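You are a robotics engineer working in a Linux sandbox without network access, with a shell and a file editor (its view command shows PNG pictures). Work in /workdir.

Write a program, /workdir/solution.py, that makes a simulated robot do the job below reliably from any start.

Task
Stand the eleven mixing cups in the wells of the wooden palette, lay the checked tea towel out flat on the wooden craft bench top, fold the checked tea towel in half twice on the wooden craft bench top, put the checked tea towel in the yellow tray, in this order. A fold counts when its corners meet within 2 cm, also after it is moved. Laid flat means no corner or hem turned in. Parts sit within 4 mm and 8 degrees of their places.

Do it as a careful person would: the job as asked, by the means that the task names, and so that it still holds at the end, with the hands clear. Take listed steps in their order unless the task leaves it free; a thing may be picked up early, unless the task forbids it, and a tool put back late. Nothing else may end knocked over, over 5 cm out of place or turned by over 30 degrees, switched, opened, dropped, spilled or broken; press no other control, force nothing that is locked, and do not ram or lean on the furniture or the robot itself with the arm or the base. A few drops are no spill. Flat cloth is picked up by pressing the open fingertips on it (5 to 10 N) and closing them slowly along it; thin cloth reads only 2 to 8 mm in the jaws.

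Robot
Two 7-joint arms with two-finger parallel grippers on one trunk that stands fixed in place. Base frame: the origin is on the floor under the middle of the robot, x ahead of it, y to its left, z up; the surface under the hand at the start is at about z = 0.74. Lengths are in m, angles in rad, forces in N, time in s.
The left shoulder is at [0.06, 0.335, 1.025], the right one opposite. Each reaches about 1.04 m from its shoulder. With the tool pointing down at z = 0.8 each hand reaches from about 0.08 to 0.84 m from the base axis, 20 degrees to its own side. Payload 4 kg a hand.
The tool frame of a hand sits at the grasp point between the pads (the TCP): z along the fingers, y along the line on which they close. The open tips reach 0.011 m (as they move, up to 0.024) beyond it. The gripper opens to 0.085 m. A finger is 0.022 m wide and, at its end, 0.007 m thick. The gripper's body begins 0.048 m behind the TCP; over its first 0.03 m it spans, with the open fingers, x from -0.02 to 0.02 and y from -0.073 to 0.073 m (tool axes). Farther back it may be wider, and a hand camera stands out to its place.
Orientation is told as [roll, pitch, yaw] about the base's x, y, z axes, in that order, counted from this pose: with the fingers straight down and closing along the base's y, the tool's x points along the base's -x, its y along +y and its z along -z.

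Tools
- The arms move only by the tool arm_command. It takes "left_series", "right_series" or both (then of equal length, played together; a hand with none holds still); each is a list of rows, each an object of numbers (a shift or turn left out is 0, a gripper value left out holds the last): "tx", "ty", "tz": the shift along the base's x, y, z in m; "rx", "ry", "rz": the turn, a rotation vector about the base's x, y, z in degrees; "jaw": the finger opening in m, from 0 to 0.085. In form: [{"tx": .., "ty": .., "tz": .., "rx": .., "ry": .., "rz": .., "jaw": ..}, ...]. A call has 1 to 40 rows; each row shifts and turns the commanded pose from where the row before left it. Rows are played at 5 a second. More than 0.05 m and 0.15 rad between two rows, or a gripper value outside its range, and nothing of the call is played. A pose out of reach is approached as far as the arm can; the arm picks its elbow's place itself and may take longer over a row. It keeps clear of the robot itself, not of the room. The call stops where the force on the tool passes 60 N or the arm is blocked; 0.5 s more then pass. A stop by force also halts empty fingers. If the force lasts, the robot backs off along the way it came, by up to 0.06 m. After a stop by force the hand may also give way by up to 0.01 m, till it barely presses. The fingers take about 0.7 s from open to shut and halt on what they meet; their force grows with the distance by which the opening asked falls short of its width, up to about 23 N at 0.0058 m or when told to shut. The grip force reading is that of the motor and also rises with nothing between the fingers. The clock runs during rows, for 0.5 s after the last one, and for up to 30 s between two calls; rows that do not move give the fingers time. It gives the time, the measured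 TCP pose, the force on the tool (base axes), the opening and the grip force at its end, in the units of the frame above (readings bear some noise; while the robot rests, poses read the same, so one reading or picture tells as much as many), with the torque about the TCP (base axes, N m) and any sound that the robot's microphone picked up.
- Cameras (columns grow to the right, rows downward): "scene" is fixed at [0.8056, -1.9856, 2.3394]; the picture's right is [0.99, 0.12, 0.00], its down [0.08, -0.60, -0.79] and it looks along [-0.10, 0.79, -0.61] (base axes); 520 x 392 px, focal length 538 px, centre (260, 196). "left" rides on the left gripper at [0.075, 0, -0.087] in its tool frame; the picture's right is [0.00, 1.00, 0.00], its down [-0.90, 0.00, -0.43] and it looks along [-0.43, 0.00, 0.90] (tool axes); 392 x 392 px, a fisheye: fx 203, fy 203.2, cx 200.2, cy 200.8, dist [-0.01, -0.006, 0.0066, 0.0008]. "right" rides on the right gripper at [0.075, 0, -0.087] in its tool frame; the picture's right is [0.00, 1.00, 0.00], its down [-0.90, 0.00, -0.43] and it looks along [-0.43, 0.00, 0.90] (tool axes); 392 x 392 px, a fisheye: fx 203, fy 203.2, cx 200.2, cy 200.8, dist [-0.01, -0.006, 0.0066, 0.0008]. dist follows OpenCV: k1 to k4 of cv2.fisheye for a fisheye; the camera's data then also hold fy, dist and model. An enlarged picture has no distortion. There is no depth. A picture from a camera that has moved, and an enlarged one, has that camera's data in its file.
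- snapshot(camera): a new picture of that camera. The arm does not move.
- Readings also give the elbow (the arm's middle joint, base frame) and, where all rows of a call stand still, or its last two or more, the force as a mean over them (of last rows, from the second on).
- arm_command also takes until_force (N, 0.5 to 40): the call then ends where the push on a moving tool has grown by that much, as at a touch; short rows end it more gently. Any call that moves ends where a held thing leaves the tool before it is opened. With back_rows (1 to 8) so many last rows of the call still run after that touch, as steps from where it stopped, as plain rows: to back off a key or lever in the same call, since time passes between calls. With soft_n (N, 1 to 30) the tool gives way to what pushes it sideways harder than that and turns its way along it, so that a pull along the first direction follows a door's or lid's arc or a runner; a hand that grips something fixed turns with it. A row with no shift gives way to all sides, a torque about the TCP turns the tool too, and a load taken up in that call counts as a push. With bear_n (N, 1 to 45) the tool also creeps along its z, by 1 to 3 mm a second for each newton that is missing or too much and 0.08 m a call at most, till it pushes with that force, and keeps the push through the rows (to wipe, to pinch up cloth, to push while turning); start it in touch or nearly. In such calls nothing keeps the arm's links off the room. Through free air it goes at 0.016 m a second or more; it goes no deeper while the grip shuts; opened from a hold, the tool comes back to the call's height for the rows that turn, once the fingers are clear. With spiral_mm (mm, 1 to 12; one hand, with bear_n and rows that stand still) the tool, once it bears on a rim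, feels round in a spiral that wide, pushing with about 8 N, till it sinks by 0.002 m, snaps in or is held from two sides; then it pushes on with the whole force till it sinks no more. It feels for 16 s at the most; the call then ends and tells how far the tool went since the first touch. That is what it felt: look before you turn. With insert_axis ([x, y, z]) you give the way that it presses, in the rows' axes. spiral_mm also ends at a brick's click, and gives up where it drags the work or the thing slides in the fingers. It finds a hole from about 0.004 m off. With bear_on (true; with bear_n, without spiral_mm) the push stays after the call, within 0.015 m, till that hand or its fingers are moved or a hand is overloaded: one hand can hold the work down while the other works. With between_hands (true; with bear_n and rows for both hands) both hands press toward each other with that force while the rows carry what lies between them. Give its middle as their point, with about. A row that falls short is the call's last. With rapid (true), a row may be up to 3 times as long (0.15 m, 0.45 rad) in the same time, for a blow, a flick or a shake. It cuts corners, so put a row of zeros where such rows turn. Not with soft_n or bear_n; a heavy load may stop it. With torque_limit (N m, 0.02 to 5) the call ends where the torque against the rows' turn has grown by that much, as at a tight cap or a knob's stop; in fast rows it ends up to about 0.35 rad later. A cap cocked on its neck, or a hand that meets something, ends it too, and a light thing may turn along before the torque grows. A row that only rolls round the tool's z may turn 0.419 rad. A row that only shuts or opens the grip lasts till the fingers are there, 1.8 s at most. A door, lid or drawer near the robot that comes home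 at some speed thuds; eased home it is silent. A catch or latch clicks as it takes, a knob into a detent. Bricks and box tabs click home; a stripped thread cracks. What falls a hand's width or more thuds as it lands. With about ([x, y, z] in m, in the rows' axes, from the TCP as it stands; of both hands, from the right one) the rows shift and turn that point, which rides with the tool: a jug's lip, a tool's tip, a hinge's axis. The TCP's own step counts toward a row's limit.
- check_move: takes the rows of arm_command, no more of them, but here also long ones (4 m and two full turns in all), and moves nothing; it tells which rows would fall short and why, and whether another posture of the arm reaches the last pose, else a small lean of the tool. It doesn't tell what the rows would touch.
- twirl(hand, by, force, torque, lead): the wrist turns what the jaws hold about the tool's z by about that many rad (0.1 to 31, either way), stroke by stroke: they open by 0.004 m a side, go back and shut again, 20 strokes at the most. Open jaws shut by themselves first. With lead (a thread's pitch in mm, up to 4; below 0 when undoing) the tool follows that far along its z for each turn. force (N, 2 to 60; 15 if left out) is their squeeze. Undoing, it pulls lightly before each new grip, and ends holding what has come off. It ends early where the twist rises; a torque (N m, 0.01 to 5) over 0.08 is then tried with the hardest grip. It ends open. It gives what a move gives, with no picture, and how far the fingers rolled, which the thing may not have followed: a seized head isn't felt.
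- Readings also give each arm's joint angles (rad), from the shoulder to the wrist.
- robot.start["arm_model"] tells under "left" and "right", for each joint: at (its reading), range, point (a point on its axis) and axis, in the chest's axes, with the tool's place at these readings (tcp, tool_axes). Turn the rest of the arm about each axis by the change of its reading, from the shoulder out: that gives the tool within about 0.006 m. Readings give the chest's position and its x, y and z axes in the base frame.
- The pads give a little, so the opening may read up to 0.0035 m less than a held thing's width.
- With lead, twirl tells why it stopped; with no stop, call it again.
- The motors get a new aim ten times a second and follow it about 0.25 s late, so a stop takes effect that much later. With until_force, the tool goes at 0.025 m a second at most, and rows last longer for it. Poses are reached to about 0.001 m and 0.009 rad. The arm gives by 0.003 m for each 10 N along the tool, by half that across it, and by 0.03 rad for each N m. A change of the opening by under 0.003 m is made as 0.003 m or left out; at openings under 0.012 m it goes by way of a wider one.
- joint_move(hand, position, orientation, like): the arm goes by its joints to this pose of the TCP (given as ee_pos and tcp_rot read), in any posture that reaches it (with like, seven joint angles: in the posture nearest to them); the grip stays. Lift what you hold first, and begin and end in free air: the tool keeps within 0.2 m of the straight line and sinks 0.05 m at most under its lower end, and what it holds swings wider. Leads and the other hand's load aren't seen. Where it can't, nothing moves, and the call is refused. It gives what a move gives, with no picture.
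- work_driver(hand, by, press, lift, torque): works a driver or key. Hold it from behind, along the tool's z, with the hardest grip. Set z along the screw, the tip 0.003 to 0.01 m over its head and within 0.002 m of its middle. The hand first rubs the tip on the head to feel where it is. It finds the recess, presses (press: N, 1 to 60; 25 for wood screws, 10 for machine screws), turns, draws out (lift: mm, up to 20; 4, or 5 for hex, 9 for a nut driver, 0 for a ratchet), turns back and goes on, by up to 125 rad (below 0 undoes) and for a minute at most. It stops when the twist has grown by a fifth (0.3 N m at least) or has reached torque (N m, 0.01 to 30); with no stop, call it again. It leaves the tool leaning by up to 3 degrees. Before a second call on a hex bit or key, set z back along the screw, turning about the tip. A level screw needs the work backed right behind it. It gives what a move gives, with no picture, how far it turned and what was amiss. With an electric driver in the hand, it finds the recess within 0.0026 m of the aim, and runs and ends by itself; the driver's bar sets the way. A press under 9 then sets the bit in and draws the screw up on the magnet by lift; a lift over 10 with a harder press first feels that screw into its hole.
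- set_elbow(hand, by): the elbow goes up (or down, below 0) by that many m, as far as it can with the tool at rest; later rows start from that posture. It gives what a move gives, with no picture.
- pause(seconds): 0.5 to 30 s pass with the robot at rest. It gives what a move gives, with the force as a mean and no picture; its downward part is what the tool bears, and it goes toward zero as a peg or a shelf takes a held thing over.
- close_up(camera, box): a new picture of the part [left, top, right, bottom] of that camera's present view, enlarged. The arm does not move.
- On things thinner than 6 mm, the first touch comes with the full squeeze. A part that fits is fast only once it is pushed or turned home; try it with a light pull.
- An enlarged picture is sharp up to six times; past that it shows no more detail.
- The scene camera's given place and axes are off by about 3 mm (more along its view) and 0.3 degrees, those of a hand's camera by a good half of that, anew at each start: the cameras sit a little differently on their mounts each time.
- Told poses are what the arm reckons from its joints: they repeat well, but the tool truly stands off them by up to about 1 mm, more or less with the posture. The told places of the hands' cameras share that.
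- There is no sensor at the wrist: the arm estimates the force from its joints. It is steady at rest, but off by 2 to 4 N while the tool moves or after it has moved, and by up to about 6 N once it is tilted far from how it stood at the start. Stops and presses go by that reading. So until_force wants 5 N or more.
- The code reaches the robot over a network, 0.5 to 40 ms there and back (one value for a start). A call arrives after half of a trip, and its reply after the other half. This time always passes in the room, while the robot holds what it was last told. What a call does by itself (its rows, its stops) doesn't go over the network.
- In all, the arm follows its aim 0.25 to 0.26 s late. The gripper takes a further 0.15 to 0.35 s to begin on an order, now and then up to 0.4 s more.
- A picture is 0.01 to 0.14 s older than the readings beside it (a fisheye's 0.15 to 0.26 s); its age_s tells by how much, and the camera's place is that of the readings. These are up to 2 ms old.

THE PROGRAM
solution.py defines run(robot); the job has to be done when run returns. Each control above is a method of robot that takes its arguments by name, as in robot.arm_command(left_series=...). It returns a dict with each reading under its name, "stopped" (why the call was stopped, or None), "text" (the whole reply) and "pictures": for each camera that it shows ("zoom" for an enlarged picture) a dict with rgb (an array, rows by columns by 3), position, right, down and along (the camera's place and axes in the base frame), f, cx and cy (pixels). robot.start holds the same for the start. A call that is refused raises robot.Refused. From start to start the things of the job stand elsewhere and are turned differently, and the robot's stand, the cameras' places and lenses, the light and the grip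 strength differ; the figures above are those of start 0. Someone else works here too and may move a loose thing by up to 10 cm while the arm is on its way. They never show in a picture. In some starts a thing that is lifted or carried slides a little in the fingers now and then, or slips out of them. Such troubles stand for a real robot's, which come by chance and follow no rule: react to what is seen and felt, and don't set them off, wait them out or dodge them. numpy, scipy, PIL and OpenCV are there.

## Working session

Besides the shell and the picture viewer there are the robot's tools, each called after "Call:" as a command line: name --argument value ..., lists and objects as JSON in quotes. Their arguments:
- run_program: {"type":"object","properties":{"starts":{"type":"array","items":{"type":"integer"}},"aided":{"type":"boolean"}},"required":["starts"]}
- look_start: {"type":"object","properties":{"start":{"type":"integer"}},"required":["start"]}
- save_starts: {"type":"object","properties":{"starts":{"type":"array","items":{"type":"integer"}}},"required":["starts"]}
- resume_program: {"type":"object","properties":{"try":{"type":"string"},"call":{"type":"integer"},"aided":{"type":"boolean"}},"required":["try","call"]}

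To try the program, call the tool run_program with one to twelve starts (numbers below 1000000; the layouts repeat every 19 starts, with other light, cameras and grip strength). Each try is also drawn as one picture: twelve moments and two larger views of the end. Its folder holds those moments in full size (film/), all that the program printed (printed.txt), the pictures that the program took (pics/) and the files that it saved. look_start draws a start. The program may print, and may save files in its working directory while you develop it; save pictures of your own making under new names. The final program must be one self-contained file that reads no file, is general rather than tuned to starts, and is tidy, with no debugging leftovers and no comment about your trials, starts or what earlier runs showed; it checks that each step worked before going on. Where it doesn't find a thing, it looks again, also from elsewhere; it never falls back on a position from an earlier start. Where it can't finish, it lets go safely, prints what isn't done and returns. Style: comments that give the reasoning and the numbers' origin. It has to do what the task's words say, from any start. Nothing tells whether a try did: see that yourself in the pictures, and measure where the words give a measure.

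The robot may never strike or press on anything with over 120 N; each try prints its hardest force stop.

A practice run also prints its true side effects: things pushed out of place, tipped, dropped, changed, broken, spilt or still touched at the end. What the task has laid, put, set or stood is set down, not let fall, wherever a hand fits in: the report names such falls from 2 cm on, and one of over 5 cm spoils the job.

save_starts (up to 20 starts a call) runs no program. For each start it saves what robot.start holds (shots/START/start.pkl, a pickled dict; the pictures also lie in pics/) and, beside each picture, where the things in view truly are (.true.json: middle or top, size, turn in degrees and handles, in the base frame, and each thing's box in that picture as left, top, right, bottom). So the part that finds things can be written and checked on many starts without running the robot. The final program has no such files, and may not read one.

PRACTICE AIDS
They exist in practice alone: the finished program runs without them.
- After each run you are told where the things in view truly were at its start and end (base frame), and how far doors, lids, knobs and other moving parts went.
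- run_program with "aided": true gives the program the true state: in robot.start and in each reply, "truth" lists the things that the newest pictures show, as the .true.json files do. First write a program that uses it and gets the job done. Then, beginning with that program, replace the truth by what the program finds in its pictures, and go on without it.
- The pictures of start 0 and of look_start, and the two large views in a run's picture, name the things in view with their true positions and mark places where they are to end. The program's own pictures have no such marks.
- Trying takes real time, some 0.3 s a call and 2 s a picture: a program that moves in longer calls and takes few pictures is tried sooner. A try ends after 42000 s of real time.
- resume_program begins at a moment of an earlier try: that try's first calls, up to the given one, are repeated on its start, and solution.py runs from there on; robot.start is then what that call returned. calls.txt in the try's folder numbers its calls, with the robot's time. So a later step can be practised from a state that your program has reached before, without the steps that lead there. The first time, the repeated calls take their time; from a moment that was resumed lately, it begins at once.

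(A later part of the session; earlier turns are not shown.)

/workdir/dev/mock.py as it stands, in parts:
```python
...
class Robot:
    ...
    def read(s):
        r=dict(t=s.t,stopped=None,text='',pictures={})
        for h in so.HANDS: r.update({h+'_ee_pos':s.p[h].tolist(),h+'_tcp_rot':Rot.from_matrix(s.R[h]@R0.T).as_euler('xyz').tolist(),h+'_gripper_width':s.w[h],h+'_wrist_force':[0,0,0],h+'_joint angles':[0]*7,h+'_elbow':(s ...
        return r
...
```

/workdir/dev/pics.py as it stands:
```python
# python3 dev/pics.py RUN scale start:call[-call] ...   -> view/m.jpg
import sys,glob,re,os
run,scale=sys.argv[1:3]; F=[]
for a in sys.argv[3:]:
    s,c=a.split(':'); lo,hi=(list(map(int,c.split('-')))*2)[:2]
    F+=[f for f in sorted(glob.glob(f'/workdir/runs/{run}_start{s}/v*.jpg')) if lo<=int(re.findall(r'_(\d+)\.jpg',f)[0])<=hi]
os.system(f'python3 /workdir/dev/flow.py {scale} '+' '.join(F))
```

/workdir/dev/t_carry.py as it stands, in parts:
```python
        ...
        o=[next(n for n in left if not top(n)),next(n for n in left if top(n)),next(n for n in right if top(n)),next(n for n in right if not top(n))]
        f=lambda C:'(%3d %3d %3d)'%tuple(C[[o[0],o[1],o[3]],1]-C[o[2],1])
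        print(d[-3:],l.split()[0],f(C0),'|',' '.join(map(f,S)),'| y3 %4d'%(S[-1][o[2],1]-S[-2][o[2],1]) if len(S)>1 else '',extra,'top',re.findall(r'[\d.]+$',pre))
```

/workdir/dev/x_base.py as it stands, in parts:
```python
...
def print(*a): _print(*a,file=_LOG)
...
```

View /workdir/view/m.jpg

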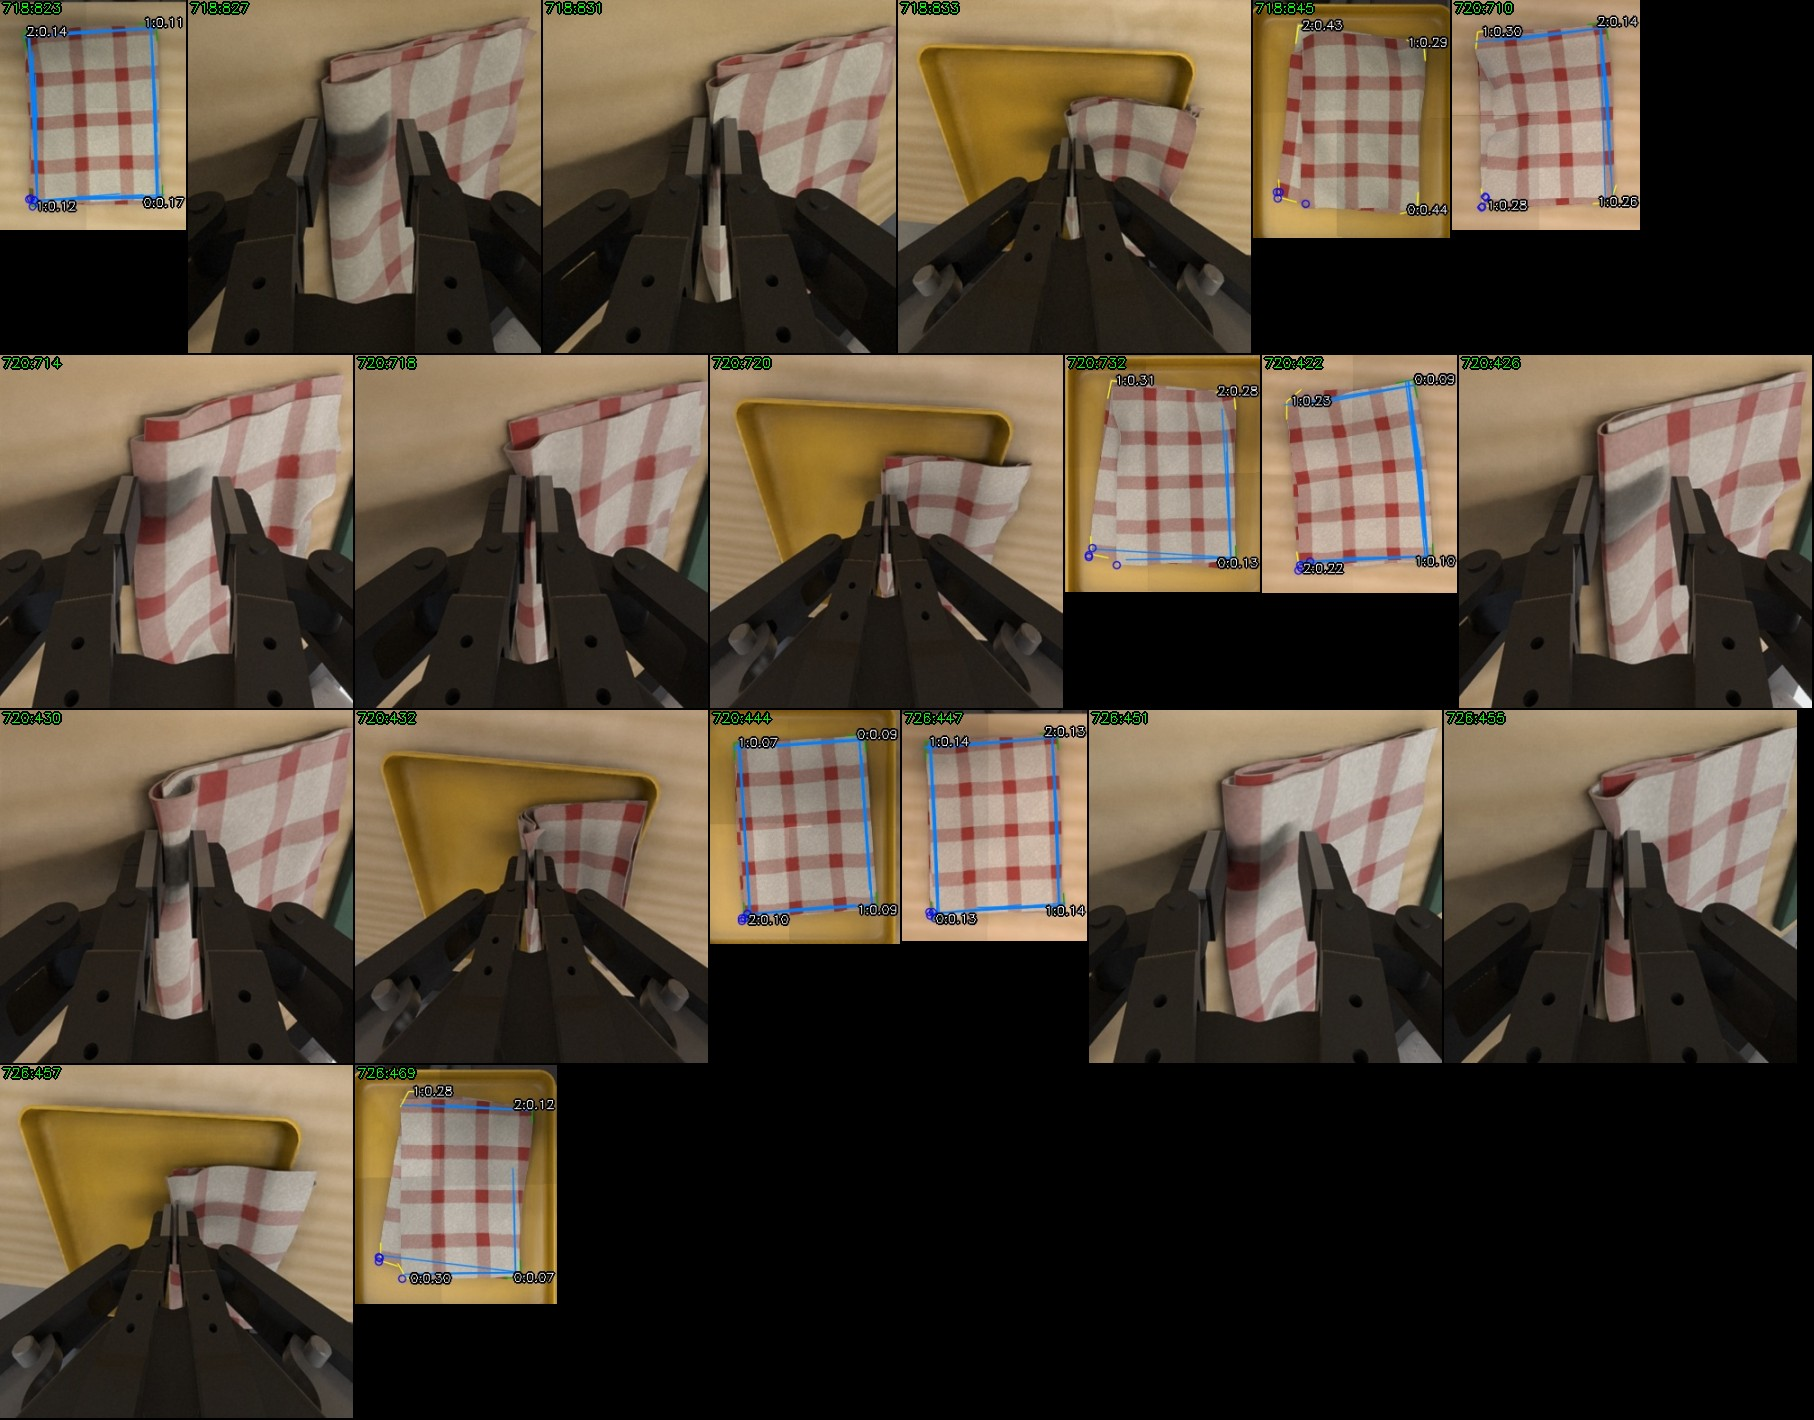

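```bash
cd /workdir && python3 - <<'E'
s=open('dev/t_carry.py').read()
i=s.index("        f=lambda C:")
s=s[:i]+'''        g=lambda v:'(%3d %3d)'%tuple(v[:2])
        if len(S)>4: print(d[-3:],l.split()[0].ljust(6),'in',g((S[0]-C0).mean(0)),'shut',*[g(S[1][k]-S[0][k]) for k in o],'| rel. to 3rd, shut->end',*[g((S[-1][k]-S[-1][o[2]])-(S[1][k]-S[1][o[2]])) for k in (o[0],o[1],o[3])],extra[-20:])
'''
open('dev/t_carry2.py','w').write(s)
E
python3 dev/t_carry2.py 081 074; ls runs | tail -22 | tr '\n' ' '
```

```text
715 [957   in (  0   0) shut (  5   0) (  9  -2) (  3  -3) (  4  -4) | rel. to 3rd, shut->end ( -4   4) ( -6  -1) (  1   2) ['0.0093', '0.0039']
716 [597   in (  0   0) shut ( -2 -11) ( -4 -17) ( -3 -17) ( -3 -16) | rel. to 3rd, shut->end (  6   4) (  2  -2) (  5  -7) ['0.0029', '0.0032']
718 [823   in (  0  -1) shut ( -8 -17) ( -6 -27) ( -6 -28) ( -6 -28) | rel. to 3rd, shut->end ( 15  18) (  0   3) (  2   4) ]['0.004', '0.0024']
719 [455   in (  0   0) shut (  8 -11) (  5 -16) (  6 -10) (  5 -11) | rel. to 3rd, shut->end (  3  -2) ( -1  -6) (  2  -1) ['0.0105', '0.0032']
719 [995   in (  0   0) shut (  6   1) (  2  -7) ( -1 -11) ( -2 -11) | rel. to 3rd, shut->end (  2  -1) (  5   3) (  0  -5) ['0.0046', '0.0077']
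719 [1281  in (  0   0) shut (  0  -6) (  0  -6) ( -2  -7) ( -1  -7) | rel. to 3rd, shut->end ( -2  -5) (  1   0) ( -4 -12) ['0.0073', '0.0105']
720 [422   in (  0   0) shut (  5  -9) (  2 -15) (  1 -15) (  1 -15) | rel. to 3rd, shut->end ( -1  -2) ( -1   3) (  2  -4) ['0.0108', '0.0101']
720 [710   in (  0   0) shut (  5  -8) ( -3 -17) ( -3 -16) ( -3 -16) | rel. to 3rd, shut->end ( 13  18) (  1   1) (  3   0) ['0.0041', '0.0029']
720 [1144  in (  0   0) shut ( -1 -19) ( -1 -19) ( -1 -19) ( -1 -19) | rel. to 3rd, shut->end ( 13  20) (  9  19) (  3   2) ['0.0089', '0.0115']
721 [735   in (  0   0) shut ( -4 -17) ( -7 -25) ( -7 -26) ( -7 -25) | rel. to 3rd, shut->end (  2   2) (  1   3) (  1   0) ['0.0036', '0.0045']
723 [448   in (  0   0) shut ( -6  -6) (  3 -12) (  3 -13) (  4 -13) | rel. to 3rd, shut->end ( -1   2) ( -2   4) (  1   1) ]['0.0064', '0.007']
723 [695   in (  0   0) shut (  1  -4) ( -1  -8) (  0  -7) ( -1  -8) | rel. to 3rd, shut->end (  2   2) (  0  -3) (  6   8) ['0.0096', '0.0064']
723 [1010  in (  0   0) shut (  8   6) (  6  -7) (  6  -7) (  5  -8) | rel. to 3rd, shut->end (  0   4) (  3   5) (  3   2) ['0.0038', '0.0045']
723 [1303  in (  0   0) shut ( 11   8) (  5  -4) (  1 -14) (  1 -14) | rel. to 3rd, shut->end ( -4  -3) (  2   4) (  0   2) ['0.0048', '0.0016']
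724 [737   in (  0   0) shut (  4   1) (  3  -6) (  3  -6) (  3  -6) | rel. to 3rd, shut->end ( -2   2) ( -1  -3) ( 12 -20) ['0.0039', '0.0109']
725 [448   in (  0   0) shut (  4   1) (  1  -5) (  1  -6) (  1  -5) | rel. to 3rd, shut->end (  3   5) (  4   2) (  0  -2) ['0.0056', '0.0037']
725 [1017  in (  0   0) shut ( -7 -12) (-11 -27) (-10 -25) (-10 -26) | rel. to 3rd, shut->end ( -1  -2) (  0   2) (  3   1) ['0.0028', '0.0037']
725 [1251  in (  0   0) shut (  4  -5) (  2  -6) ( -3 -14) ( -3 -13) | rel. to 3rd, shut->end (  5   5) (  4   4) ( -1   2) ['0.0043', '0.0112']
726 [447   in (  0   0) shut (  3  -4) ( -2 -13) ( -2 -13) ( -2 -13) | rel. to 3rd, shut->end ( 12  11) (  1  -1) (  1  -3) ['0.0047', '0.0112']
703 [417   in (  1  -2) shut ( -4  -6) ( -6 -10) ( -2 -13) ( -2 -12) | rel. to 3rd, shut->end (  4   5) (  2   4) (  5   7) ]['0.006', '0.0048']
704 [763   in (  0   0) shut (  3   1) (  0  -5) (  1  -7) (  1  -7) | rel. to 3rd, shut->end (  0   2) ( -1   0) (  1   1) ['0.0077', '0.0112']
705 [523   in (  0   0) shut (  8   3) (  0  -9) (  0 -10) (  0 -10) | rel. to 3rd, shut->end (  0  -5) (  1   4) ( -1  -1) ['0.0044', '0.0088']
706 [1084  in (  0   0) shut (  6   0) (  3  -4) (  2  -4) (  1  -4) | rel. to 3rd, shut->end (  4   4) (  2   0) ( 15 -15) ['0.0099', '0.0068']
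710 [938   in (  2   0) shut ( -2 -15) ( -2 -15) ( -2 -16) ( -2 -16) | rel. to 3rd, shut->end (  3   0) (  2   1) ( -2  -2) ]['0.004', '0.0025']
711 [923   in (  0   0) shut (  1   4) (  1  -2) (  0  -4) (  2  -6) | rel. to 3rd, shut->end (  0   2) (  2   4) (  5   5) ]['0.0044', '0.003']
713 [463   in (  0   0) shut (  5  -1) (  0  -8) (  0 -12) (  0 -13) | rel. to 3rd, shut->end (  0  -1) (  0   4) ( -3  -8) ['0.0076', '0.0128']
713 [744   in (  0   0) shut (  4   1) (  2  -2) (  1  -6) (  1  -6) | rel. to 3rd, shut->end (  0   1) (  0   4) (  0  -6) ['0.0108', '0.0112']
713 [1167  in (  0  -1) shut (  6   0) (  0 -15) ( -1 -16) (  0 -15) | rel. to 3rd, shut->end (  4   4) (  1   5) (  0  -4) ']['0.0064', '0.01']
714 [480   in (  0  -3) shut (  0  -7) ( -1 -16) ( -1 -16) ( -2 -16) | rel. to 3rd, shut->end (  0   9) (  0   7) (  1   0) ['0.0115', '0.0112']
074_start711 074_start712 074_start713 074_start714 075_start708 076_start708 077_start708 078_start708 079_start708 080_start708 081_start715 081_start716 081_start717 081_start718 081_start719 081_start720 081_start721 081_start722 081_start723 081_start724 081_start725 081_start726 7:- run_program runs starts IN PARALLEL (>=4 at once). real/sim time: 2.2x with cloth at rest, 8x while cloth is handled. ~100 s overhead a run. Reply shows last 2400 chars printed -> log to a file to
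```

```bash
cd /workdir; python3 dev/pics.py 081 0.72 718:402-431 725:758-787 716:1171-1200 721:397-426; for a in "718 402 432" "725 758 788" "716 1171 1201"; do set -- $a; awk -v lo=$2 -v hi=$3 '{n=substr($1,2)+0; if(n>=lo&&n<=hi) print}' runs/081_start$1/log.txt | grep -v "look\|layers" | cut -c1-200; done
```

```text
(1136, 1877, 3)
[402 534s 1410r]   TRUE  [[0.578, -0.185, 0.742], [0.567, -0.176, 0.741], [0.566, 0.116, 0.741], [0.571, 0.107, 0.741]] 0.5 0.762
[402 534s 1410r] RESULT [10. 14.] share 0.515 body [2. 5.] box [6. 9.]
[402 534s 1410r]   strip longer -0.2 shorter 4.3 skew 8.9
[402 534s 1410r] == fold 2 [0.3839 0.112 ] [0.5744 0.114 ] [ 0.3809 -0.187 ] [ 0.5809 -0.184 ]
[408 552s 1462r]   loop 0.0032
[412 555s 1482r]   in [ 0.9  1.7 -0.6] [ 0.3  0.  -0.2]
[418 562s 1519r]   corners [0.0024, 0.0032]
[418 562s 1519r]   TRUE  [[0.574, -0.174, 0.742], [0.563, -0.167, 0.741], [0.564, 0.106, 0.768], [0.564, 0.099, 0.764]] 0.48 0.789
[420 569s 1567r]   over [0.0024, 0.0036] [array([ 0. , -1.4,  3.5]), array([ 1.5,  1. , -1. ])]
[420 569s 1567r]   TRUE  [[0.569, -0.167, 0.745], [0.562, -0.163, 0.742], [0.57, -0.138, 0.785], [0.569, -0.138, 0.776]] 0.24 0.785
[431 585s 1602r]   TRUE  [[0.571, -0.168, 0.745], [0.563, -0.163, 0.742], [0.53, -0.204, 0.741], [0.54, -0.187, 0.747]] 0.28 0.766
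[431 585s 1602r] RESULT est 50.9
[431 585s 1602r] RESULT [10. 34. 55.] share 0.269 body [ 0. 11.] box [13. 23.]
[431 585s 1602r] TROUBLE the corners of the folded towel do not meet
[763 1075s 3400r]   loop 0.0019
[767 1079s 3415r]   in [1.3 2.8 2.5] [ 1.1 -3.1  0. ]
[773 1086s 3450r]   corners [0.0025, 0.0019]
[773 1086s 3450r]   TRUE  [[0.573, -0.186, 0.741], [0.577, -0.183, 0.741], [0.576, 0.096, 0.771], [0.576, 0.093, 0.767]] 0.48 0.778
[775 1092s 3498r]   over [0.0028, 0.0025] [array([-1.5, -0.6,  3.5]), array([5.3, 1.3, 1.7])]
[775 1092s 3498r]   TRUE  [[0.574, -0.184, 0.741], [0.578, -0.18, 0.741], [0.573, -0.147, 0.786], [0.572, -0.145, 0.783]] 0.25 0.789
[779 1102s 3527r]   elbow right [-0.0406  0.0777 -0.0098]
[787 1109s 3537r]   TRUE  [[0.56, -0.181, 0.741], [0.561, -0.177, 0.742], [0.482, -0.239, 0.76], [0.501, -0.214, 0.75]] 0.28 0.773
[787 1109s 3537r] RESULT est 189.7
[787 1109s 3537r] RESULT [  4.  68. 102.] share 0.263 body [4. 4.] box [39. 20.]
[787 1109s 3537r] TROUBLE the corners of the folded towel do not meet
[1176 1728s 6054r]   loop 0.0019
[1178 1730s 6065r]   ELBOW y 0.4049
[1180 1732s 6073r]   in [-0.9  3.1  0.4] [-0.9 -2.6  0.8]
[1181 1733s 6083r]   ELBOW y 0.4281
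[1186 1738s 6109r]   corners [0.0029, 0.0019]
[1186 1738s 6109r]   TRUE  [[0.567, -0.177, 0.741], [0.579, -0.179, 0.752], [0.586, 0.093, 0.771], [0.582, 0.099, 0.766]] 0.48 0.777
[1188 1745s 6159r]   over [0.0029, 0.0032] [array([-9.5, -2.2,  1.8]), array([8.9, 3.4, 2.8])]
[1188 1745s 6159r]   TRUE  [[0.563, -0.185, 0.741], [0.576, -0.182, 0.753], [0.578, -0.154, 0.779], [0.576, -0.141, 0.783]] 0.25 0.784
[1192 1754s 6183r]   elbow right [-0.0445  0.0859 -0.0127]
[1200 1762s 6192r]   TRUE  [[0.564, -0.187, 0.741], [0.574, -0.188, 0.753], [0.544, -0.214, 0.744], [0.557, -0.182, 0.773]] 0.27 0.776
[1200 1762s 6192r] RESULT est 60.4
[1200 1762s 6192r] RESULT [16. 33. 45.] share 0.262 body [4. 3.] box [23.  8.]
[1200 1762s 6192r] TROUBLE the corners of the folded towel do not meet
```

View /workdir/view/m.jpg

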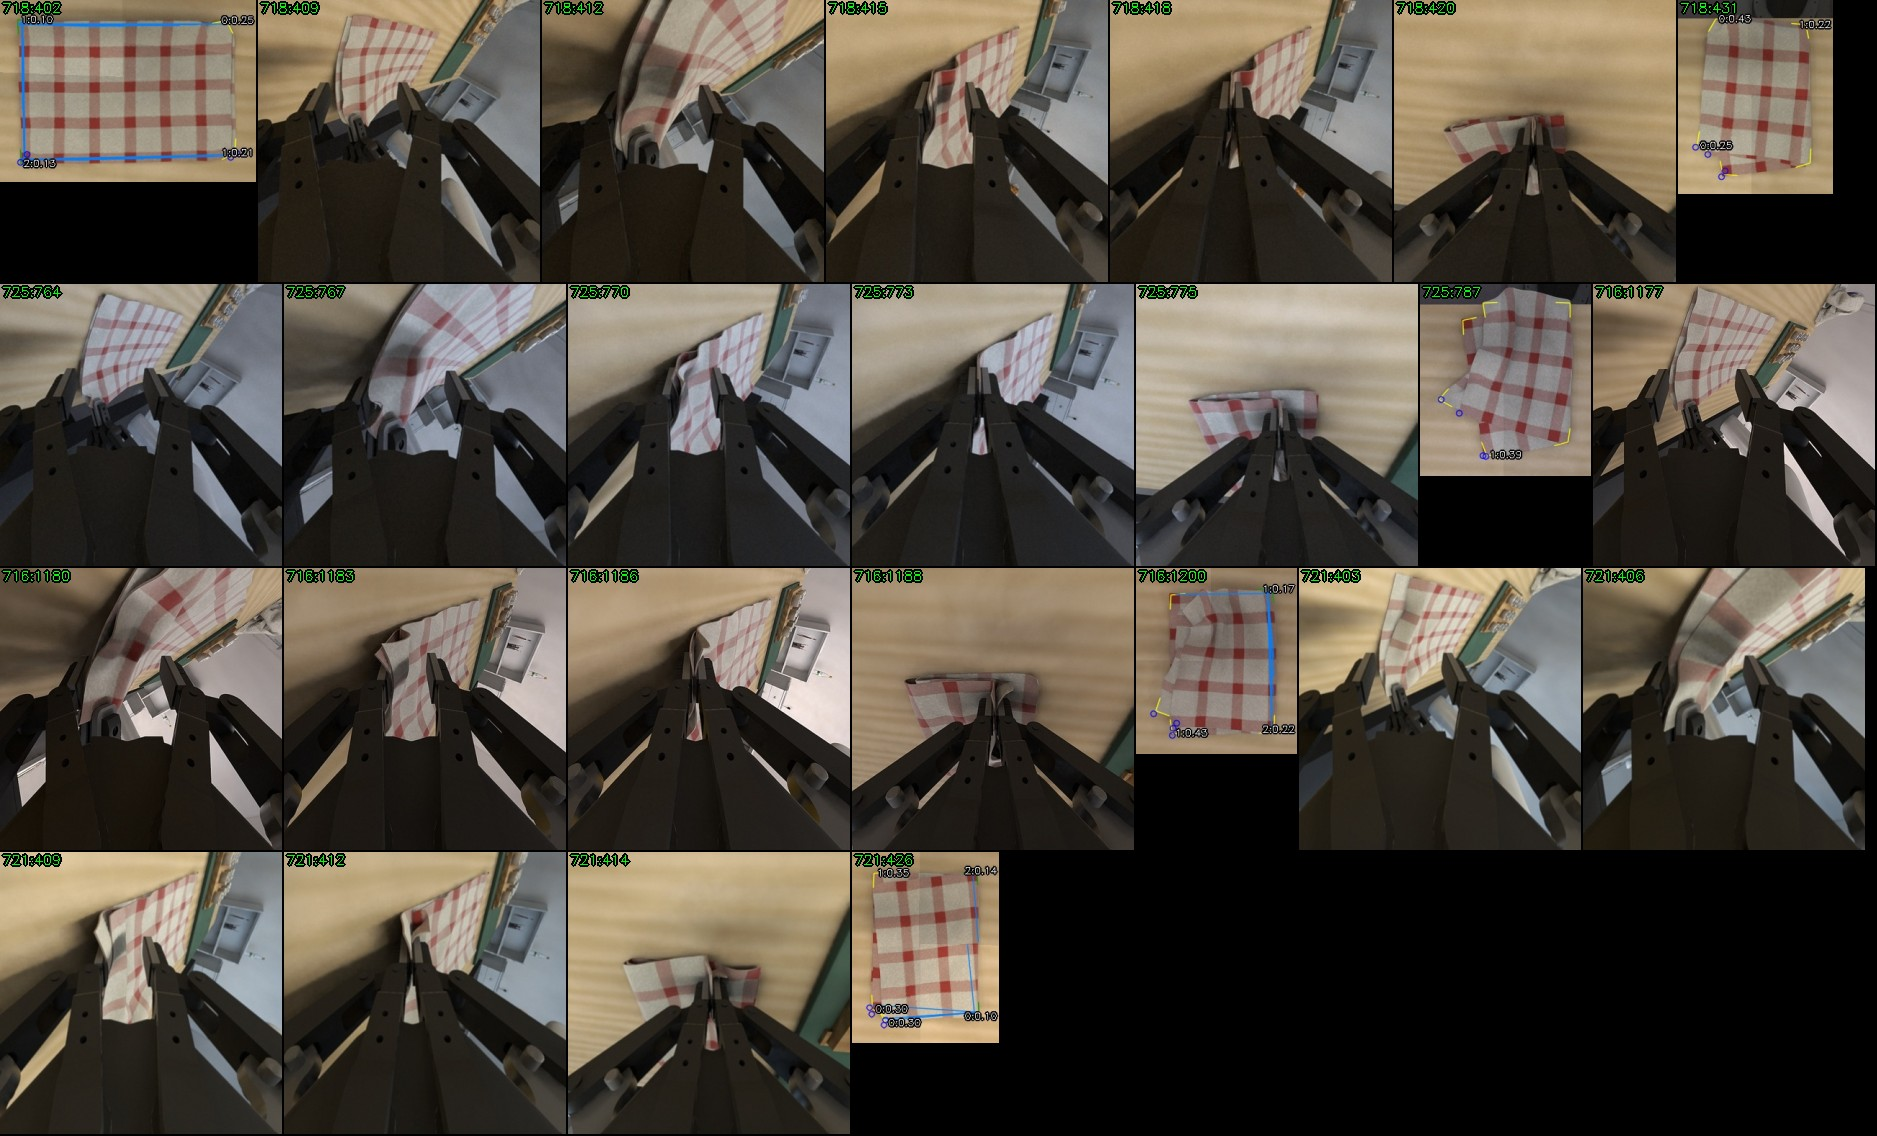

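```bash
cd /workdir && sed -n 1,200p src/p2*; awk '{n=substr($1,2)+0; if(n>=378&&n<=400) print}' runs/081_start722/log.txt | cut -c1-200;  awk '{n=substr($1,2)+0; if(n>=1200&&n<=1290) print}' runs/081_start716/log.txt | grep -v "TRUE\|look" | cut -c1-230 | head -20
```

```text
# ----------------------------------------------------------------------------------------
# Cameras and top views
# ----------------------------------------------------------------------------------------

WOOD_COLOUR = np.array([0.10, 0.18])  # the bench's redness and yellowness, if grey has none


def camera_coordinates(picture, points):
    offset = np.asarray(points, float) - picture["position"]
    return offset @ picture["right"], offset @ picture["down"], offset @ picture["along"]


def project(picture, points):
    """Pixel (column, row) of points in the base frame."""
    x, y, z = camera_coordinates(picture, points)
    if picture.get("model") == "fisheye":
        radius = np.hypot(x, y) + 1e-12
        angle = np.arctan2(radius, z)
        scale = angle * np.polyval([*picture["dist"][::-1], 1.0], angle ** 2) / radius
    else:
        scale = 1.0 / np.maximum(z, 1e-6)
    return np.stack([picture["cx"] + picture["f"] * x * scale,
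                     picture["cy"] + picture.get("fy", picture["f"]) * y * scale], axis=-1)


def along_ray(eye, points, z):
    """Where the lines of sight to these points pass a height."""
    return eye + (points - eye) * (eye[2] - z) / (eye[2] - points[..., 2:])


def colours(rgb, cast, blur=0.8):
    """Redness log(R/G), yellowness log(G/B) and log brightness. Ratios are the same in sun
    and shade, and a camera's colour cast only adds a constant to them."""
    logs = np.log(cv2.GaussianBlur(rgb.astype(np.float32), (0, 0), blur) + 4.0)
    ratios = -np.diff(logs) - np.float32(cast)
    return ratios[..., 0], ratios[..., 1], logs.max(axis=-1)


def disc(radius):
    size = 2 * max(1, round(radius)) + 1
    return cv2.getStructuringElement(cv2.MORPH_ELLIPSE, (size, size))


def opened(mask, radius):
    return cv2.morphologyEx(mask.astype(np.uint8), cv2.MORPH_OPEN, disc(radius)) > 0


def closed(mask, radius):
    return cv2.morphologyEx(mask.astype(np.uint8), cv2.MORPH_CLOSE, disc(radius)) > 0


def largest_part(mask, weight=None):
    """The connected part of a mask that is biggest, or that holds most of `weight`."""
    labels, count = ndimage.label(mask)
    sizes = ndimage.sum(mask if weight is None else weight, labels, range(1, count + 1))
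    return labels == 1 + np.argmax(sizes) if count else mask


class TopView:
    """Hand camera pictures projected onto a level plane: rows run along x, columns along y.
    Where pictures overlap, the later one wins."""

    def __init__(self, pictures, low, high, z, cell):
        self.low, self.z, self.cell = np.asarray(low, float), z, cell
        self.eye = np.asarray(pictures[-1]["position"])
        axes = [np.arange(a, b, cell) for a, b in zip(low, high)]
        self.xy = np.stack(np.meshgrid(*axes, indexing="ij"), axis=-1)
        points = at_height(self.xy, z)
        self.rgb = np.zeros(points.shape, np.uint8)
        self.seen = np.zeros(points.shape[:2], bool)
        for picture in pictures:
            pixels = project(picture, points).astype(np.float32)
            x, y, along = camera_coordinates(picture, points)
            # The hand's own fingers begin 7 degrees below the lens axis, and the fisheye's
            # image circle ends 59 degrees from it.
            good = (y < 0.12 * along) & (np.hypot(x, y) < 1.65 * along)
            good &= np.all((pixels >= 0) & (pixels <= picture["rgb"].shape[0] - 1), axis=-1)
            self.rgb[good] = cv2.remap(picture["rgb"], pixels, None, cv2.INTER_LINEAR)[good]
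            self.seen |= good
        self.redness, self.yellowness, self.brightness = colours(self.rgb, pictures[-1]["cast"])

    def sample(self, layer, xy):
        """A layer's values at points of the plane."""
        index = np.moveaxis((np.asarray(xy) - self.low) / self.cell, -1, 0)
        return ndimage.map_coordinates(layer, index, output=float, order=1, mode="nearest")

    def outline(self, mask):
        """The longest outline in a mask, counter-clockwise, a point for each cell."""
        contours, _ = cv2.findContours(mask.astype(np.uint8), cv2.RETR_EXTERNAL,
                                       cv2.CHAIN_APPROX_NONE)
        return self.low + self.cell * max(contours, key=len)[:, 0, ::-1]

    def area(self, mask):
        return np.count_nonzero(mask) * self.cell ** 2

    def at_level(self, xy, z):
        """Where something that shows at a point of this plane is, if its height is z."""
        return along_ray(self.eye, at_height(xy, self.z), z)[..., :2]


class Eyes:
    """The hand cameras."""

    def __init__(self, arms):
        self.arms = arms
        self.mount_error = {hand: np.zeros(3) for hand in HANDS}  # in the tool frame
        self.cast = {hand: np.zeros(2) for hand in HANDS}
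        self.last = {}  # each camera's last snapshot, and the pose that it was taken at

    def balance(self, hand):
        """Find the colour cast, of up to 0.1, while the hand looks down on the bench: most of
        what is a little red and yellow there is the bench itself."""
        x, y = self.arms.pose(hand)[:2]
        view = TopView([self.snapshot(hand)], (x - 0.05, y - 0.4), (x + 0.4, y + 0.4), BENCH_Z, 0.004)
        warm = view.seen & (view.redness > 0) & (view.yellowness > 0.1) & (view.yellowness < 0.45)
        self.cast[hand] += np.median([view.redness[warm], view.yellowness[warm]], axis=1) - WOOD_COLOUR
        log('cast', hand, self.cast[hand])  # DEV

    def corrected(self, hand, picture):
        error = tool_axes(self.arms.pose(hand)) @ self.mount_error[hand]
        return dict(picture, position=np.asarray(picture["position"]) - error, cast=self.cast[hand])

    def snapshot(self, hand):
        self.arms.settle()
        picture = self.corrected(hand, self.arms.call("snapshot", camera=hand)["pictures"][hand])
        self.last[hand] = picture, self.arms.pose(hand)
        return picture

    def close_up(self, hand, low, high, z):
        """An enlarged picture of a level rectangle. The camera rides on the tool, so any
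        earlier snapshot tells where in the present view that lies."""
        self.arms.settle()
        (picture, then), now = self.last[hand], self.arms.pose(hand)
        corners = at_height(list(itertools.product(*zip(low, high))), z)
        in_tool = (corners - now[:3]) @ tool_axes(now)
        pixels = project(picture, then[:3] + in_tool @ tool_axes(then).T)
        size = picture["rgb"].shape[0]
        first = np.clip(pixels.min(axis=0), 0, size - 20)
        last = np.clip(pixels.max(axis=0), first + 20, size)
        reply = self.arms.call("close_up", camera=hand, box=[*first.tolist(), *last.tolist()])
        return self.corrected(hand, reply["pictures"]["zoom"])

    def tiles(self, hand, low, high, z, count=2):
        """Close-ups that cover a level rectangle in count x count parts."""
        size = np.subtract(high, low) / count
        return [self.close_up(hand, low + size * tile, low + size * tile + size, z)
                for tile in itertools.product(range(count), repeat=2)]


def viewing_pose(hand, xy, height, heading=0.0):
    """The pose with the camera this high above a point of the bench. With the fingers down
    it sees 31 degrees to either side along the heading, and far more across it."""
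    return reaching_pose(hand, at_height(xy, BENCH_Z + height), heading, CAMERA_IN_TOOL)


def resting_pose(hand, heading=0.0):
    """Out of the other hand's way and sight."""
    return tool_pose([0.42, 0.34 if hand == "left" else -0.42, 1.03], heading)
[380 500s 1237r] look [([0.395, 0.242], 1, 0.07), ([0.69, -0.148], 1, 0.09), ([0.688, 0.244], 0, 0.1), ([0.399, -0.153], 2, 0.11)] hems [8.0, 6.0, 6.0, 6.0, 8.0, 8.0, 8.0, 6.0]
[380 500s 1237r]   TRUE  [[0.4, -0.153, 0.741], [0.395, 0.24, 0.741], [0.688, 0.243, 0.741], [0.691, -0.148, 0.743]] 0.99 0.748
[380 500s 1237r] sides 1.0073 [0.2915 0.2925 0.3926 0.3948] [0.11, 0.09, 0.1, 0.07]
[380 500s 1237r] FLAT
[380 500s 1237r] sides 1.0073 [0.2915 0.2925 0.3926 0.3948] [0.11, 0.09, 0.1, 0.07]
[380 500s 1238r] == fold 1 -89 shear -3.8 twist 12
[380 500s 1238r]   TRUE flat [[0.4, -0.153, 0.741], [0.395, 0.24, 0.741], [0.688, 0.243, 0.741], [0.691, -0.148, 0.743]] 0.99 0.748
[389 510s 1247r] TROUBLE the towel is not in sight
[393 517s 1254r] yellow tray Rectangle(centre=array([0.6078, 0.4342]), angle=0.516164243221283, size=(0.2666378173828125, 0.21734249877929687))
[400 522s 1261r] look [([0.395, 0.242], 1, 0.07), ([0.691, -0.149], 1, 0.09), ([0.688, 0.245], 0, 0.1), ([0.399, -0.153], 2, 0.11)] hems [8.0, 6.0, 6.0, 6.0, 8.0, 8.0, 6.0, 8.0]
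[400 522s 1261r]   TRUE  [[0.4, -0.153, 0.741], [0.395, 0.24, 0.741], [0.688, 0.243, 0.741], [0.691, -0.148, 0.743]] 0.99 0.748
[400 522s 1261r] sides 1.0089 [0.2918 0.2925 0.393  0.3949] [0.11, 0.09, 0.1, 0.07]
[400 522s 1261r] FLAT
[400 522s 1261r] sides 1.0089 [0.2918 0.2925 0.393  0.3949] [0.11, 0.09, 0.1, 0.07]
[400 522s 1262r] == fold 1 -89 shear -3.9 twist 12
[400 522s 1262r]   TRUE flat [[0.4, -0.153, 0.741], [0.395, 0.24, 0.741], [0.688, 0.243, 0.741], [0.691, -0.148, 0.743]] 0.99 0.748
[1200 1762s 6192r]   layers [[2.0, 2.0], [-13.0, -3.0], [-12.0, -5.0], [18.0, -32.0], [-12.0, 20.0]]
[1200 1762s 6192r] RESULT est 60.4
[1200 1762s 6192r] RESULT [16. 33. 45.] share 0.262 body [4. 3.] box [23.  8.]
[1200 1762s 6192r] TROUBLE the corners of the folded towel do not meet
[1204 1768s 6197r] yellow tray Rectangle(centre=array([0.4508, 0.3762]), angle=0.0, size=(0.26549993896484375, 0.21599996948242187))
[1211 1772s 6204r] == unravel 0
[1212 1772s 6205r]   !! check_move  left hand would fall short: row 2, 3 (row 2: the arm would meet the other arm; short by 0.112 m and 0.209 rad; no clear posture reaches the last pose from here; it does with the tool turned by [
[1217 1786s 6274r] pinched [('right', array([ 0.529 , -0.0776]), 0.0035, array([ 1.3, -1.7,  9.1]), 0.7676)]
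[1218 1787s 6279r]   lifted [0.0026]
[1231 1818s 6463r] pinched [('left', array([ 0.6056, -0.1202]), 0.0064, array([-0.4,  2.6,  9.9]), 0.767)]
[1232 1820s 6473r]   lifted [0.0045]
[1234 1827s 6523r]   !! arm_command stopped in row 10 (right hand): the held thing left the tool; the commanded pose is now the measured one
[1234 1827s 6523r] TROUBLE stopped in row 10 (right hand): the held thing left the tool; the commanded pose is now the measured one
[1240 1842s 6595r]   elbow right [ 0.0063 -0.2022 -0.0667]
[1242 1848s 6600r]   !! arm_command  right hand out of reach, approached as far as the arm can: row 6 (row 6: joint 1 at its end (1 is at the shoulder); short by 0.011 m and 0.0 rad)
[1242 1848s 6600r] TROUBLE right hand out of reach, approached as far as the arm can: row 6 (row 6: joint 1 at its end (1 is at the shoulder); short by 0.011 m and 0.0 rad)
[1242 1848s 6600r]   elbow right [ 0.1199 -0.1112 -0.0892]
[1244 1850s 6601r]   !! arm_command  right hand out of reach, approached as far as the arm can: row 1 (row 1: joint 1 at its end (1 is at the shoulder); short by 0.011 m and 0.0 rad)
[1244 1850s 6601r] TROUBLE right hand out of reach, approached as far as the arm can: row 1 (row 1: joint 1 at its end (1 is at the shoulder); short by 0.011 m and 0.0 rad)
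[1244 1850s 6601r]   elbow right [ 0.1258 -0.1124 -0.0968]
```

```bash
cd /workdir && awk '{n=substr($1,2)+0; if(n>=468) print}' runs/081_start717/log.txt | grep -E "==|sides|TROUBLE" | cut -c1-110 | awk '{printf "%s | ", $0} NR%2==0{print ""}' | sed 's/[0-9]*r\]/]/g' | head -60
```

```text
[468 616s ] TROUBLE the corners of the folded towel do not meet | [479 625s ] == unravel 0 | 
[494 655s ] == short 5 | [505 670s ] == unravel 0 | 
[543 742s ] == unravel 0 | [576 802s ] == smooth 6.5 [-0.1078  0.    ] | 
[589 814s ] == by hem 0.309 1 [(0.04, 0.052), (0.04, 0.052)] | [605 838s ] == smooth 7.5 [-0.0811  0.    ] | 
[617 851s ] sides 0.9948 [0.2637 0.2895 0.392  0.393 ] [0.09, 0.12, 0.16, 0.44] | [618 851s ] == smooth 8.0 [ 0.06   -0.0026] | 
[630 863s ] sides 0.9993 [0.2667 0.2915 0.3934 0.3964] [0.07, 0.11, 0.16, 0.45] | [631 863s ] == by hem 0.321 1 [(0.04, 0.052), (0.04, 0.052)] | 
[637 877s ] == edge | [650 897s ] == smooth 7.5 [-0.079  0.   ] | 
[663 910s ] sides 1.0005 [0.     0.2907 0.3952 0.4899] [0.09, 0.12, 0.14, 0.14] | [664 910s ] == smooth 8.0 [ 0.06   -0.0027] | 
[676 920s ] sides 1.0023 [0.265  0.2906 0.395  0.396 ] [0.07, 0.12, 0.17, 0.43] | [679 920s ] == by hem 0.322 1 [(0.04, 0.052), (0.04, 0.052)] | 
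[685 934s ] == edge | [698 954s ] == smooth 7.5 [-0.0782  0.    ] | 
[711 967s ] sides 1.0039 [0.2647 0.2883 0.3947 0.3949] [0.09, 0.14, 0.13, 0.41] | [712 967s ] == smooth 8.0 [0.06   0.0073] | 
[724 978s ] sides 0.9958 [0.2642 0.2878 0.3941 0.3956] [0.08, 0.14, 0.15, 0.43] | [725 978s ] == by hem 0.322 1 [(0.04, 0.052), (0.04, 0.052)] | 
[731 991s ] == edge | [744 1009s ] == smooth 7.5 [-0.0813  0.    ] | 
[757 1022s ] sides 1.007 [0.2658 0.2898 0.3945 0.396 ] [0.09, 0.13, 0.13, 0.41] | [758 1022s ] == smooth 8.0 [0.06  0.012] | 
[770 1033s ] sides 0.9962 [0.266  0.288  0.3937 0.395 ] [0.07, 0.14, 0.14, 0.43] | [773 1033s ] == by hem 0.322 1 [(0.04, 0.052), (0.04, 0.052)] | 
[779 1046s ] == edge | [792 1066s ] == smooth 7.5 [-0.0812  0.    ] | 
[805 1079s ] sides 1.0043 [0.2638 0.289  0.3936 0.3948] [0.1, 0.14, 0.18, 0.41] | [806 1079s ] == smooth 8.0 [0.06   0.0132] | 
[818 1092s ] sides 0.9963 [0.2638 0.2878 0.3935 0.3952] [0.08, 0.16, 0.18, 0.43] | [819 1092s ] == by hem 0.32 1 [(0.04, 0.052), (0.04, 0.052)] | 
[825 1106s ] == edge | [838 1124s ] == smooth 7.5 [-0.0815  0.    ] | 
[851 1136s ] sides 1.0063 [0.2659 0.2894 0.3938 0.3952] [0.09, 0.15, 0.17, 0.4] | [852 1136s ] == smooth 8.0 [0.06   0.0088] | 
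[864 1149s ] sides 1.0074 [0.2654 0.2914 0.3947 0.3969] [0.07, 0.13, 0.17, 0.42] | [867 1149s ] == by hem 0.321 1 [(0.04, 0.052), (0.04, 0.052)] | 
[873 1162s ] == edge | [886 1183s ] == smooth 7.5 [-0.0802  0.    ] | 
[900 1198s ] sides 1.0067 [0.2656 0.2891 0.3952 0.3953] [0.09, 0.15, 0.16, 0.41] | [901 1198s ] == smooth 8.0 [0.06   0.0093] | 
[913 1209s ] sides 0.9958 [0.2658 0.2885 0.393  0.395 ] [0.07, 0.16, 0.17, 0.42] | [914 1209s ] == by hem 0.32 1 [(0.04, 0.052), (0.04, 0.052)] | 
[920 1223s ] == edge | [933 1243s ] == smooth 7.5 [-0.0799  0.    ] | 
[946 1255s ] sides 1.0056 [0.2637 0.2908 0.3946 0.3947] [0.1, 0.14, 0.2, 0.4] | [947 1255s ] == smooth 8.0 [0.06   0.0115] | 
[959 1266s ] sides 0.9968 [0.2646 0.2891 0.3944 0.3948] [0.07, 0.15, 0.19, 0.42] | [962 1266s ] == by hem 0.321 1 [(0.04, 0.052), (0.04, 0.052)] | 
[968 1281s ] == edge | [981 1300s ] == smooth 7.5 [-0.0807  0.    ] | 
[994 1314s ] sides 1.0085 [0.2666 0.2903 0.3949 0.3958] [0.1, 0.14, 0.13, 0.4] | [995 1314s ] == smooth 8.0 [0.06   0.0112] | 
[1007 1325s ] sides 1.0031 [0.2678 0.2904 0.3948 0.3961] [0.07, 0.14, 0.13, 0.42] | [1008 1325s ] == by hem 0.322 1 [(0.04, 0.052), (0.04, 0.052)] | 
[1014 1339s ] == edge | [1027 1358s ] == smooth 7.5 [-0.0801  0.    ] | 
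[1039 1369s ] sides 1.0092 [0.267  0.2905 0.3951 0.3954] [0.09, 0.14, 0.15, 0.4] | [1040 1369s ] == smooth 8.0 [0.06   0.0061] | 
[1052 1380s ] sides 1.0109 [0.2676 0.291  0.3964 0.3971] [0.07, 0.14, 0.17, 0.42] | [1055 1380s ] == by hem 0.323 1 [(0.04, 0.052), (0.04, 0.052)] | 
[1061 1395s ] == edge | [1074 1415s ] == smooth 7.5 [-0.0786  0.    ] | 
[1087 1429s ] sides 1.0075 [0.2648 0.2894 0.3955 0.3963] [0.09, 0.15, 0.15, 0.4] | [1088 1429s ] == smooth 8.0 [0.06   0.0027] | 
[1100 1441s ] sides 1.0094 [0.2654 0.2923 0.3953 0.3969] [0.07, 0.13, 0.18, 0.41] | [1101 1441s ] == by hem 0.321 1 [(0.04, 0.052), (0.04, 0.052)] | 
[1107 1455s ] == edge | [1120 1475s ] == smooth 7.5 [-0.0804  0.    ] | 
[1132 1487s ] sides 1.0098 [0.2658 0.2905 0.3957 0.3962] [0.09, 0.14, 0.14, 0.4] | [1133 1487s ] == smooth 8.0 [0.06   0.0085] | 
[1145 1500s ] sides 1.0031 [0.2668 0.2912 0.3942 0.3963] [0.07, 0.14, 0.14, 0.41] | [1148 1500s ] == by hem 0.322 1 [(0.04, 0.052), (0.04, 0.052)] | 
[1154 1514s ] == edge | [1167 1533s ] == smooth 7.5 [-0.0802  0.    ] | 
[1180 1546s ] sides 1.0119 [0.2668 0.2906 0.3959 0.3968] [0.09, 0.13, 0.15, 0.39] | [1181 1546s ] == smooth 8.0 [0.06  0.002] | 
[1193 1557s ] sides 1.0108 [0.2668 0.2919 0.3964 0.3968] [0.07, 0.13, 0.16, 0.41] | [1194 1557s ] == by hem 0.322 1 [(0.04, 0.052), (0.04, 0.052)] | 
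[1200 1571s ] == edge | [1213 1591s ] == smooth 7.5 [-0.0793  0.    ] | 
[1226 1604s ] sides 1.0124 [0.2662 0.2907 0.3961 0.3966] [0.08, 0.14, 0.15, 0.4] | [1227 1604s ] == smooth 8.0 [0.06   0.0026] | 
[1239 1617s ] sides 1.0073 [0.2666 0.2883 0.3969 0.398 ] [0.07, 0.19, 0.15, 0.41] | [1242 1617s ] == by hem 0.323 1 [(0.04, 0.052), (0.04, 0.052)] | 
[1248 1631s ] == edge | [1261 1651s ] == smooth 7.5 [-0.0802  0.    ] | 
[1275 1665s ] sides 1.0116 [0.2687 0.2905 0.395  0.3962] [0.08, 0.14, 0.13, 0.39] | [1276 1665s ] == smooth 8.0 [0.06   0.0005] | 
[1288 1678s ] sides 1.0147 [0.2678 0.2918 0.3966 0.3987] [0.07, 0.13, 0.14, 0.41] | [1289 1678s ] == by hem 0.324 1 [(0.04, 0.052), (0.04, 0.052)] | 
[1295 1692s ] == edge | [1308 1711s ] == smooth 7.5 [-0.08  0.  ] | 
[1321 1725s ] sides 1.0104 [0.2657 0.2908 0.3955 0.3962] [0.09, 0.13, 0.15, 0.39] | [1322 1725s ] == smooth 8.0 [0.06   0.0016] | 
[1334 1737s ] sides 1.0127 [0.2667 0.2929 0.3967 0.3974] [0.07, 0.12, 0.16, 0.41] | [1337 1737s ] == by hem 0.322 1 [(0.04, 0.052), (0.04, 0.052)] | 
[1343 1751s ] == edge | [1356 1771s ] == smooth 7.5 [-0.08  0.  ] | 
[1369 1784s ] sides 1.0117 [0.2677 0.2904 0.3952 0.3965] [0.08, 0.14, 0.16, 0.39] | [1370 1784s ] == smooth 8.0 [0.06  0.003] | 
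[1382 1797s ] sides 1.0109 [0.2658 0.2921 0.3963 0.3974] [0.07, 0.13, 0.17, 0.42] | [1383 1797s ] == by hem 0.322 1 [(0.04, 0.052), (0.04, 0.052)] | 
[1389 1811s ] == edge | [1402 1830s ] == smooth 7.5 [-0.0794  0.    ] | 
[1415 1844s ] sides 1.012 [0.2667 0.291  0.3957 0.3969] [0.09, 0.13, 0.15, 0.4] | [1416 1844s ] == smooth 8.0 [0.06  0.005] | 
[1428 1857s ] sides 1.0118 [0.2667 0.2933 0.3956 0.3972] [0.07, 0.12, 0.16, 0.41] | [1431 1857s ] == by hem 0.321 1 [(0.04, 0.052), (0.04, 0.052)] | 
[1437 1871s ] == edge | [1450 1890s ] == smooth 7.5 [-0.079  0.   ] | 
[1463 1902s ] sides 1.0103 [0.2663 0.2914 0.3953 0.3958] [0.09, 0.14, 0.15, 0.4] | [1464 1902s ] == smooth 8.0 [0.06   0.0094] | 
[1476 1915s ] sides 1.0032 [0.2657 0.2931 0.3944 0.3952] [0.07, 0.1, 0.15, 0.41] | [1477 1915s ] == by hem 0.321 1 [(0.04, 0.052), (0.04, 0.052)] | 
```

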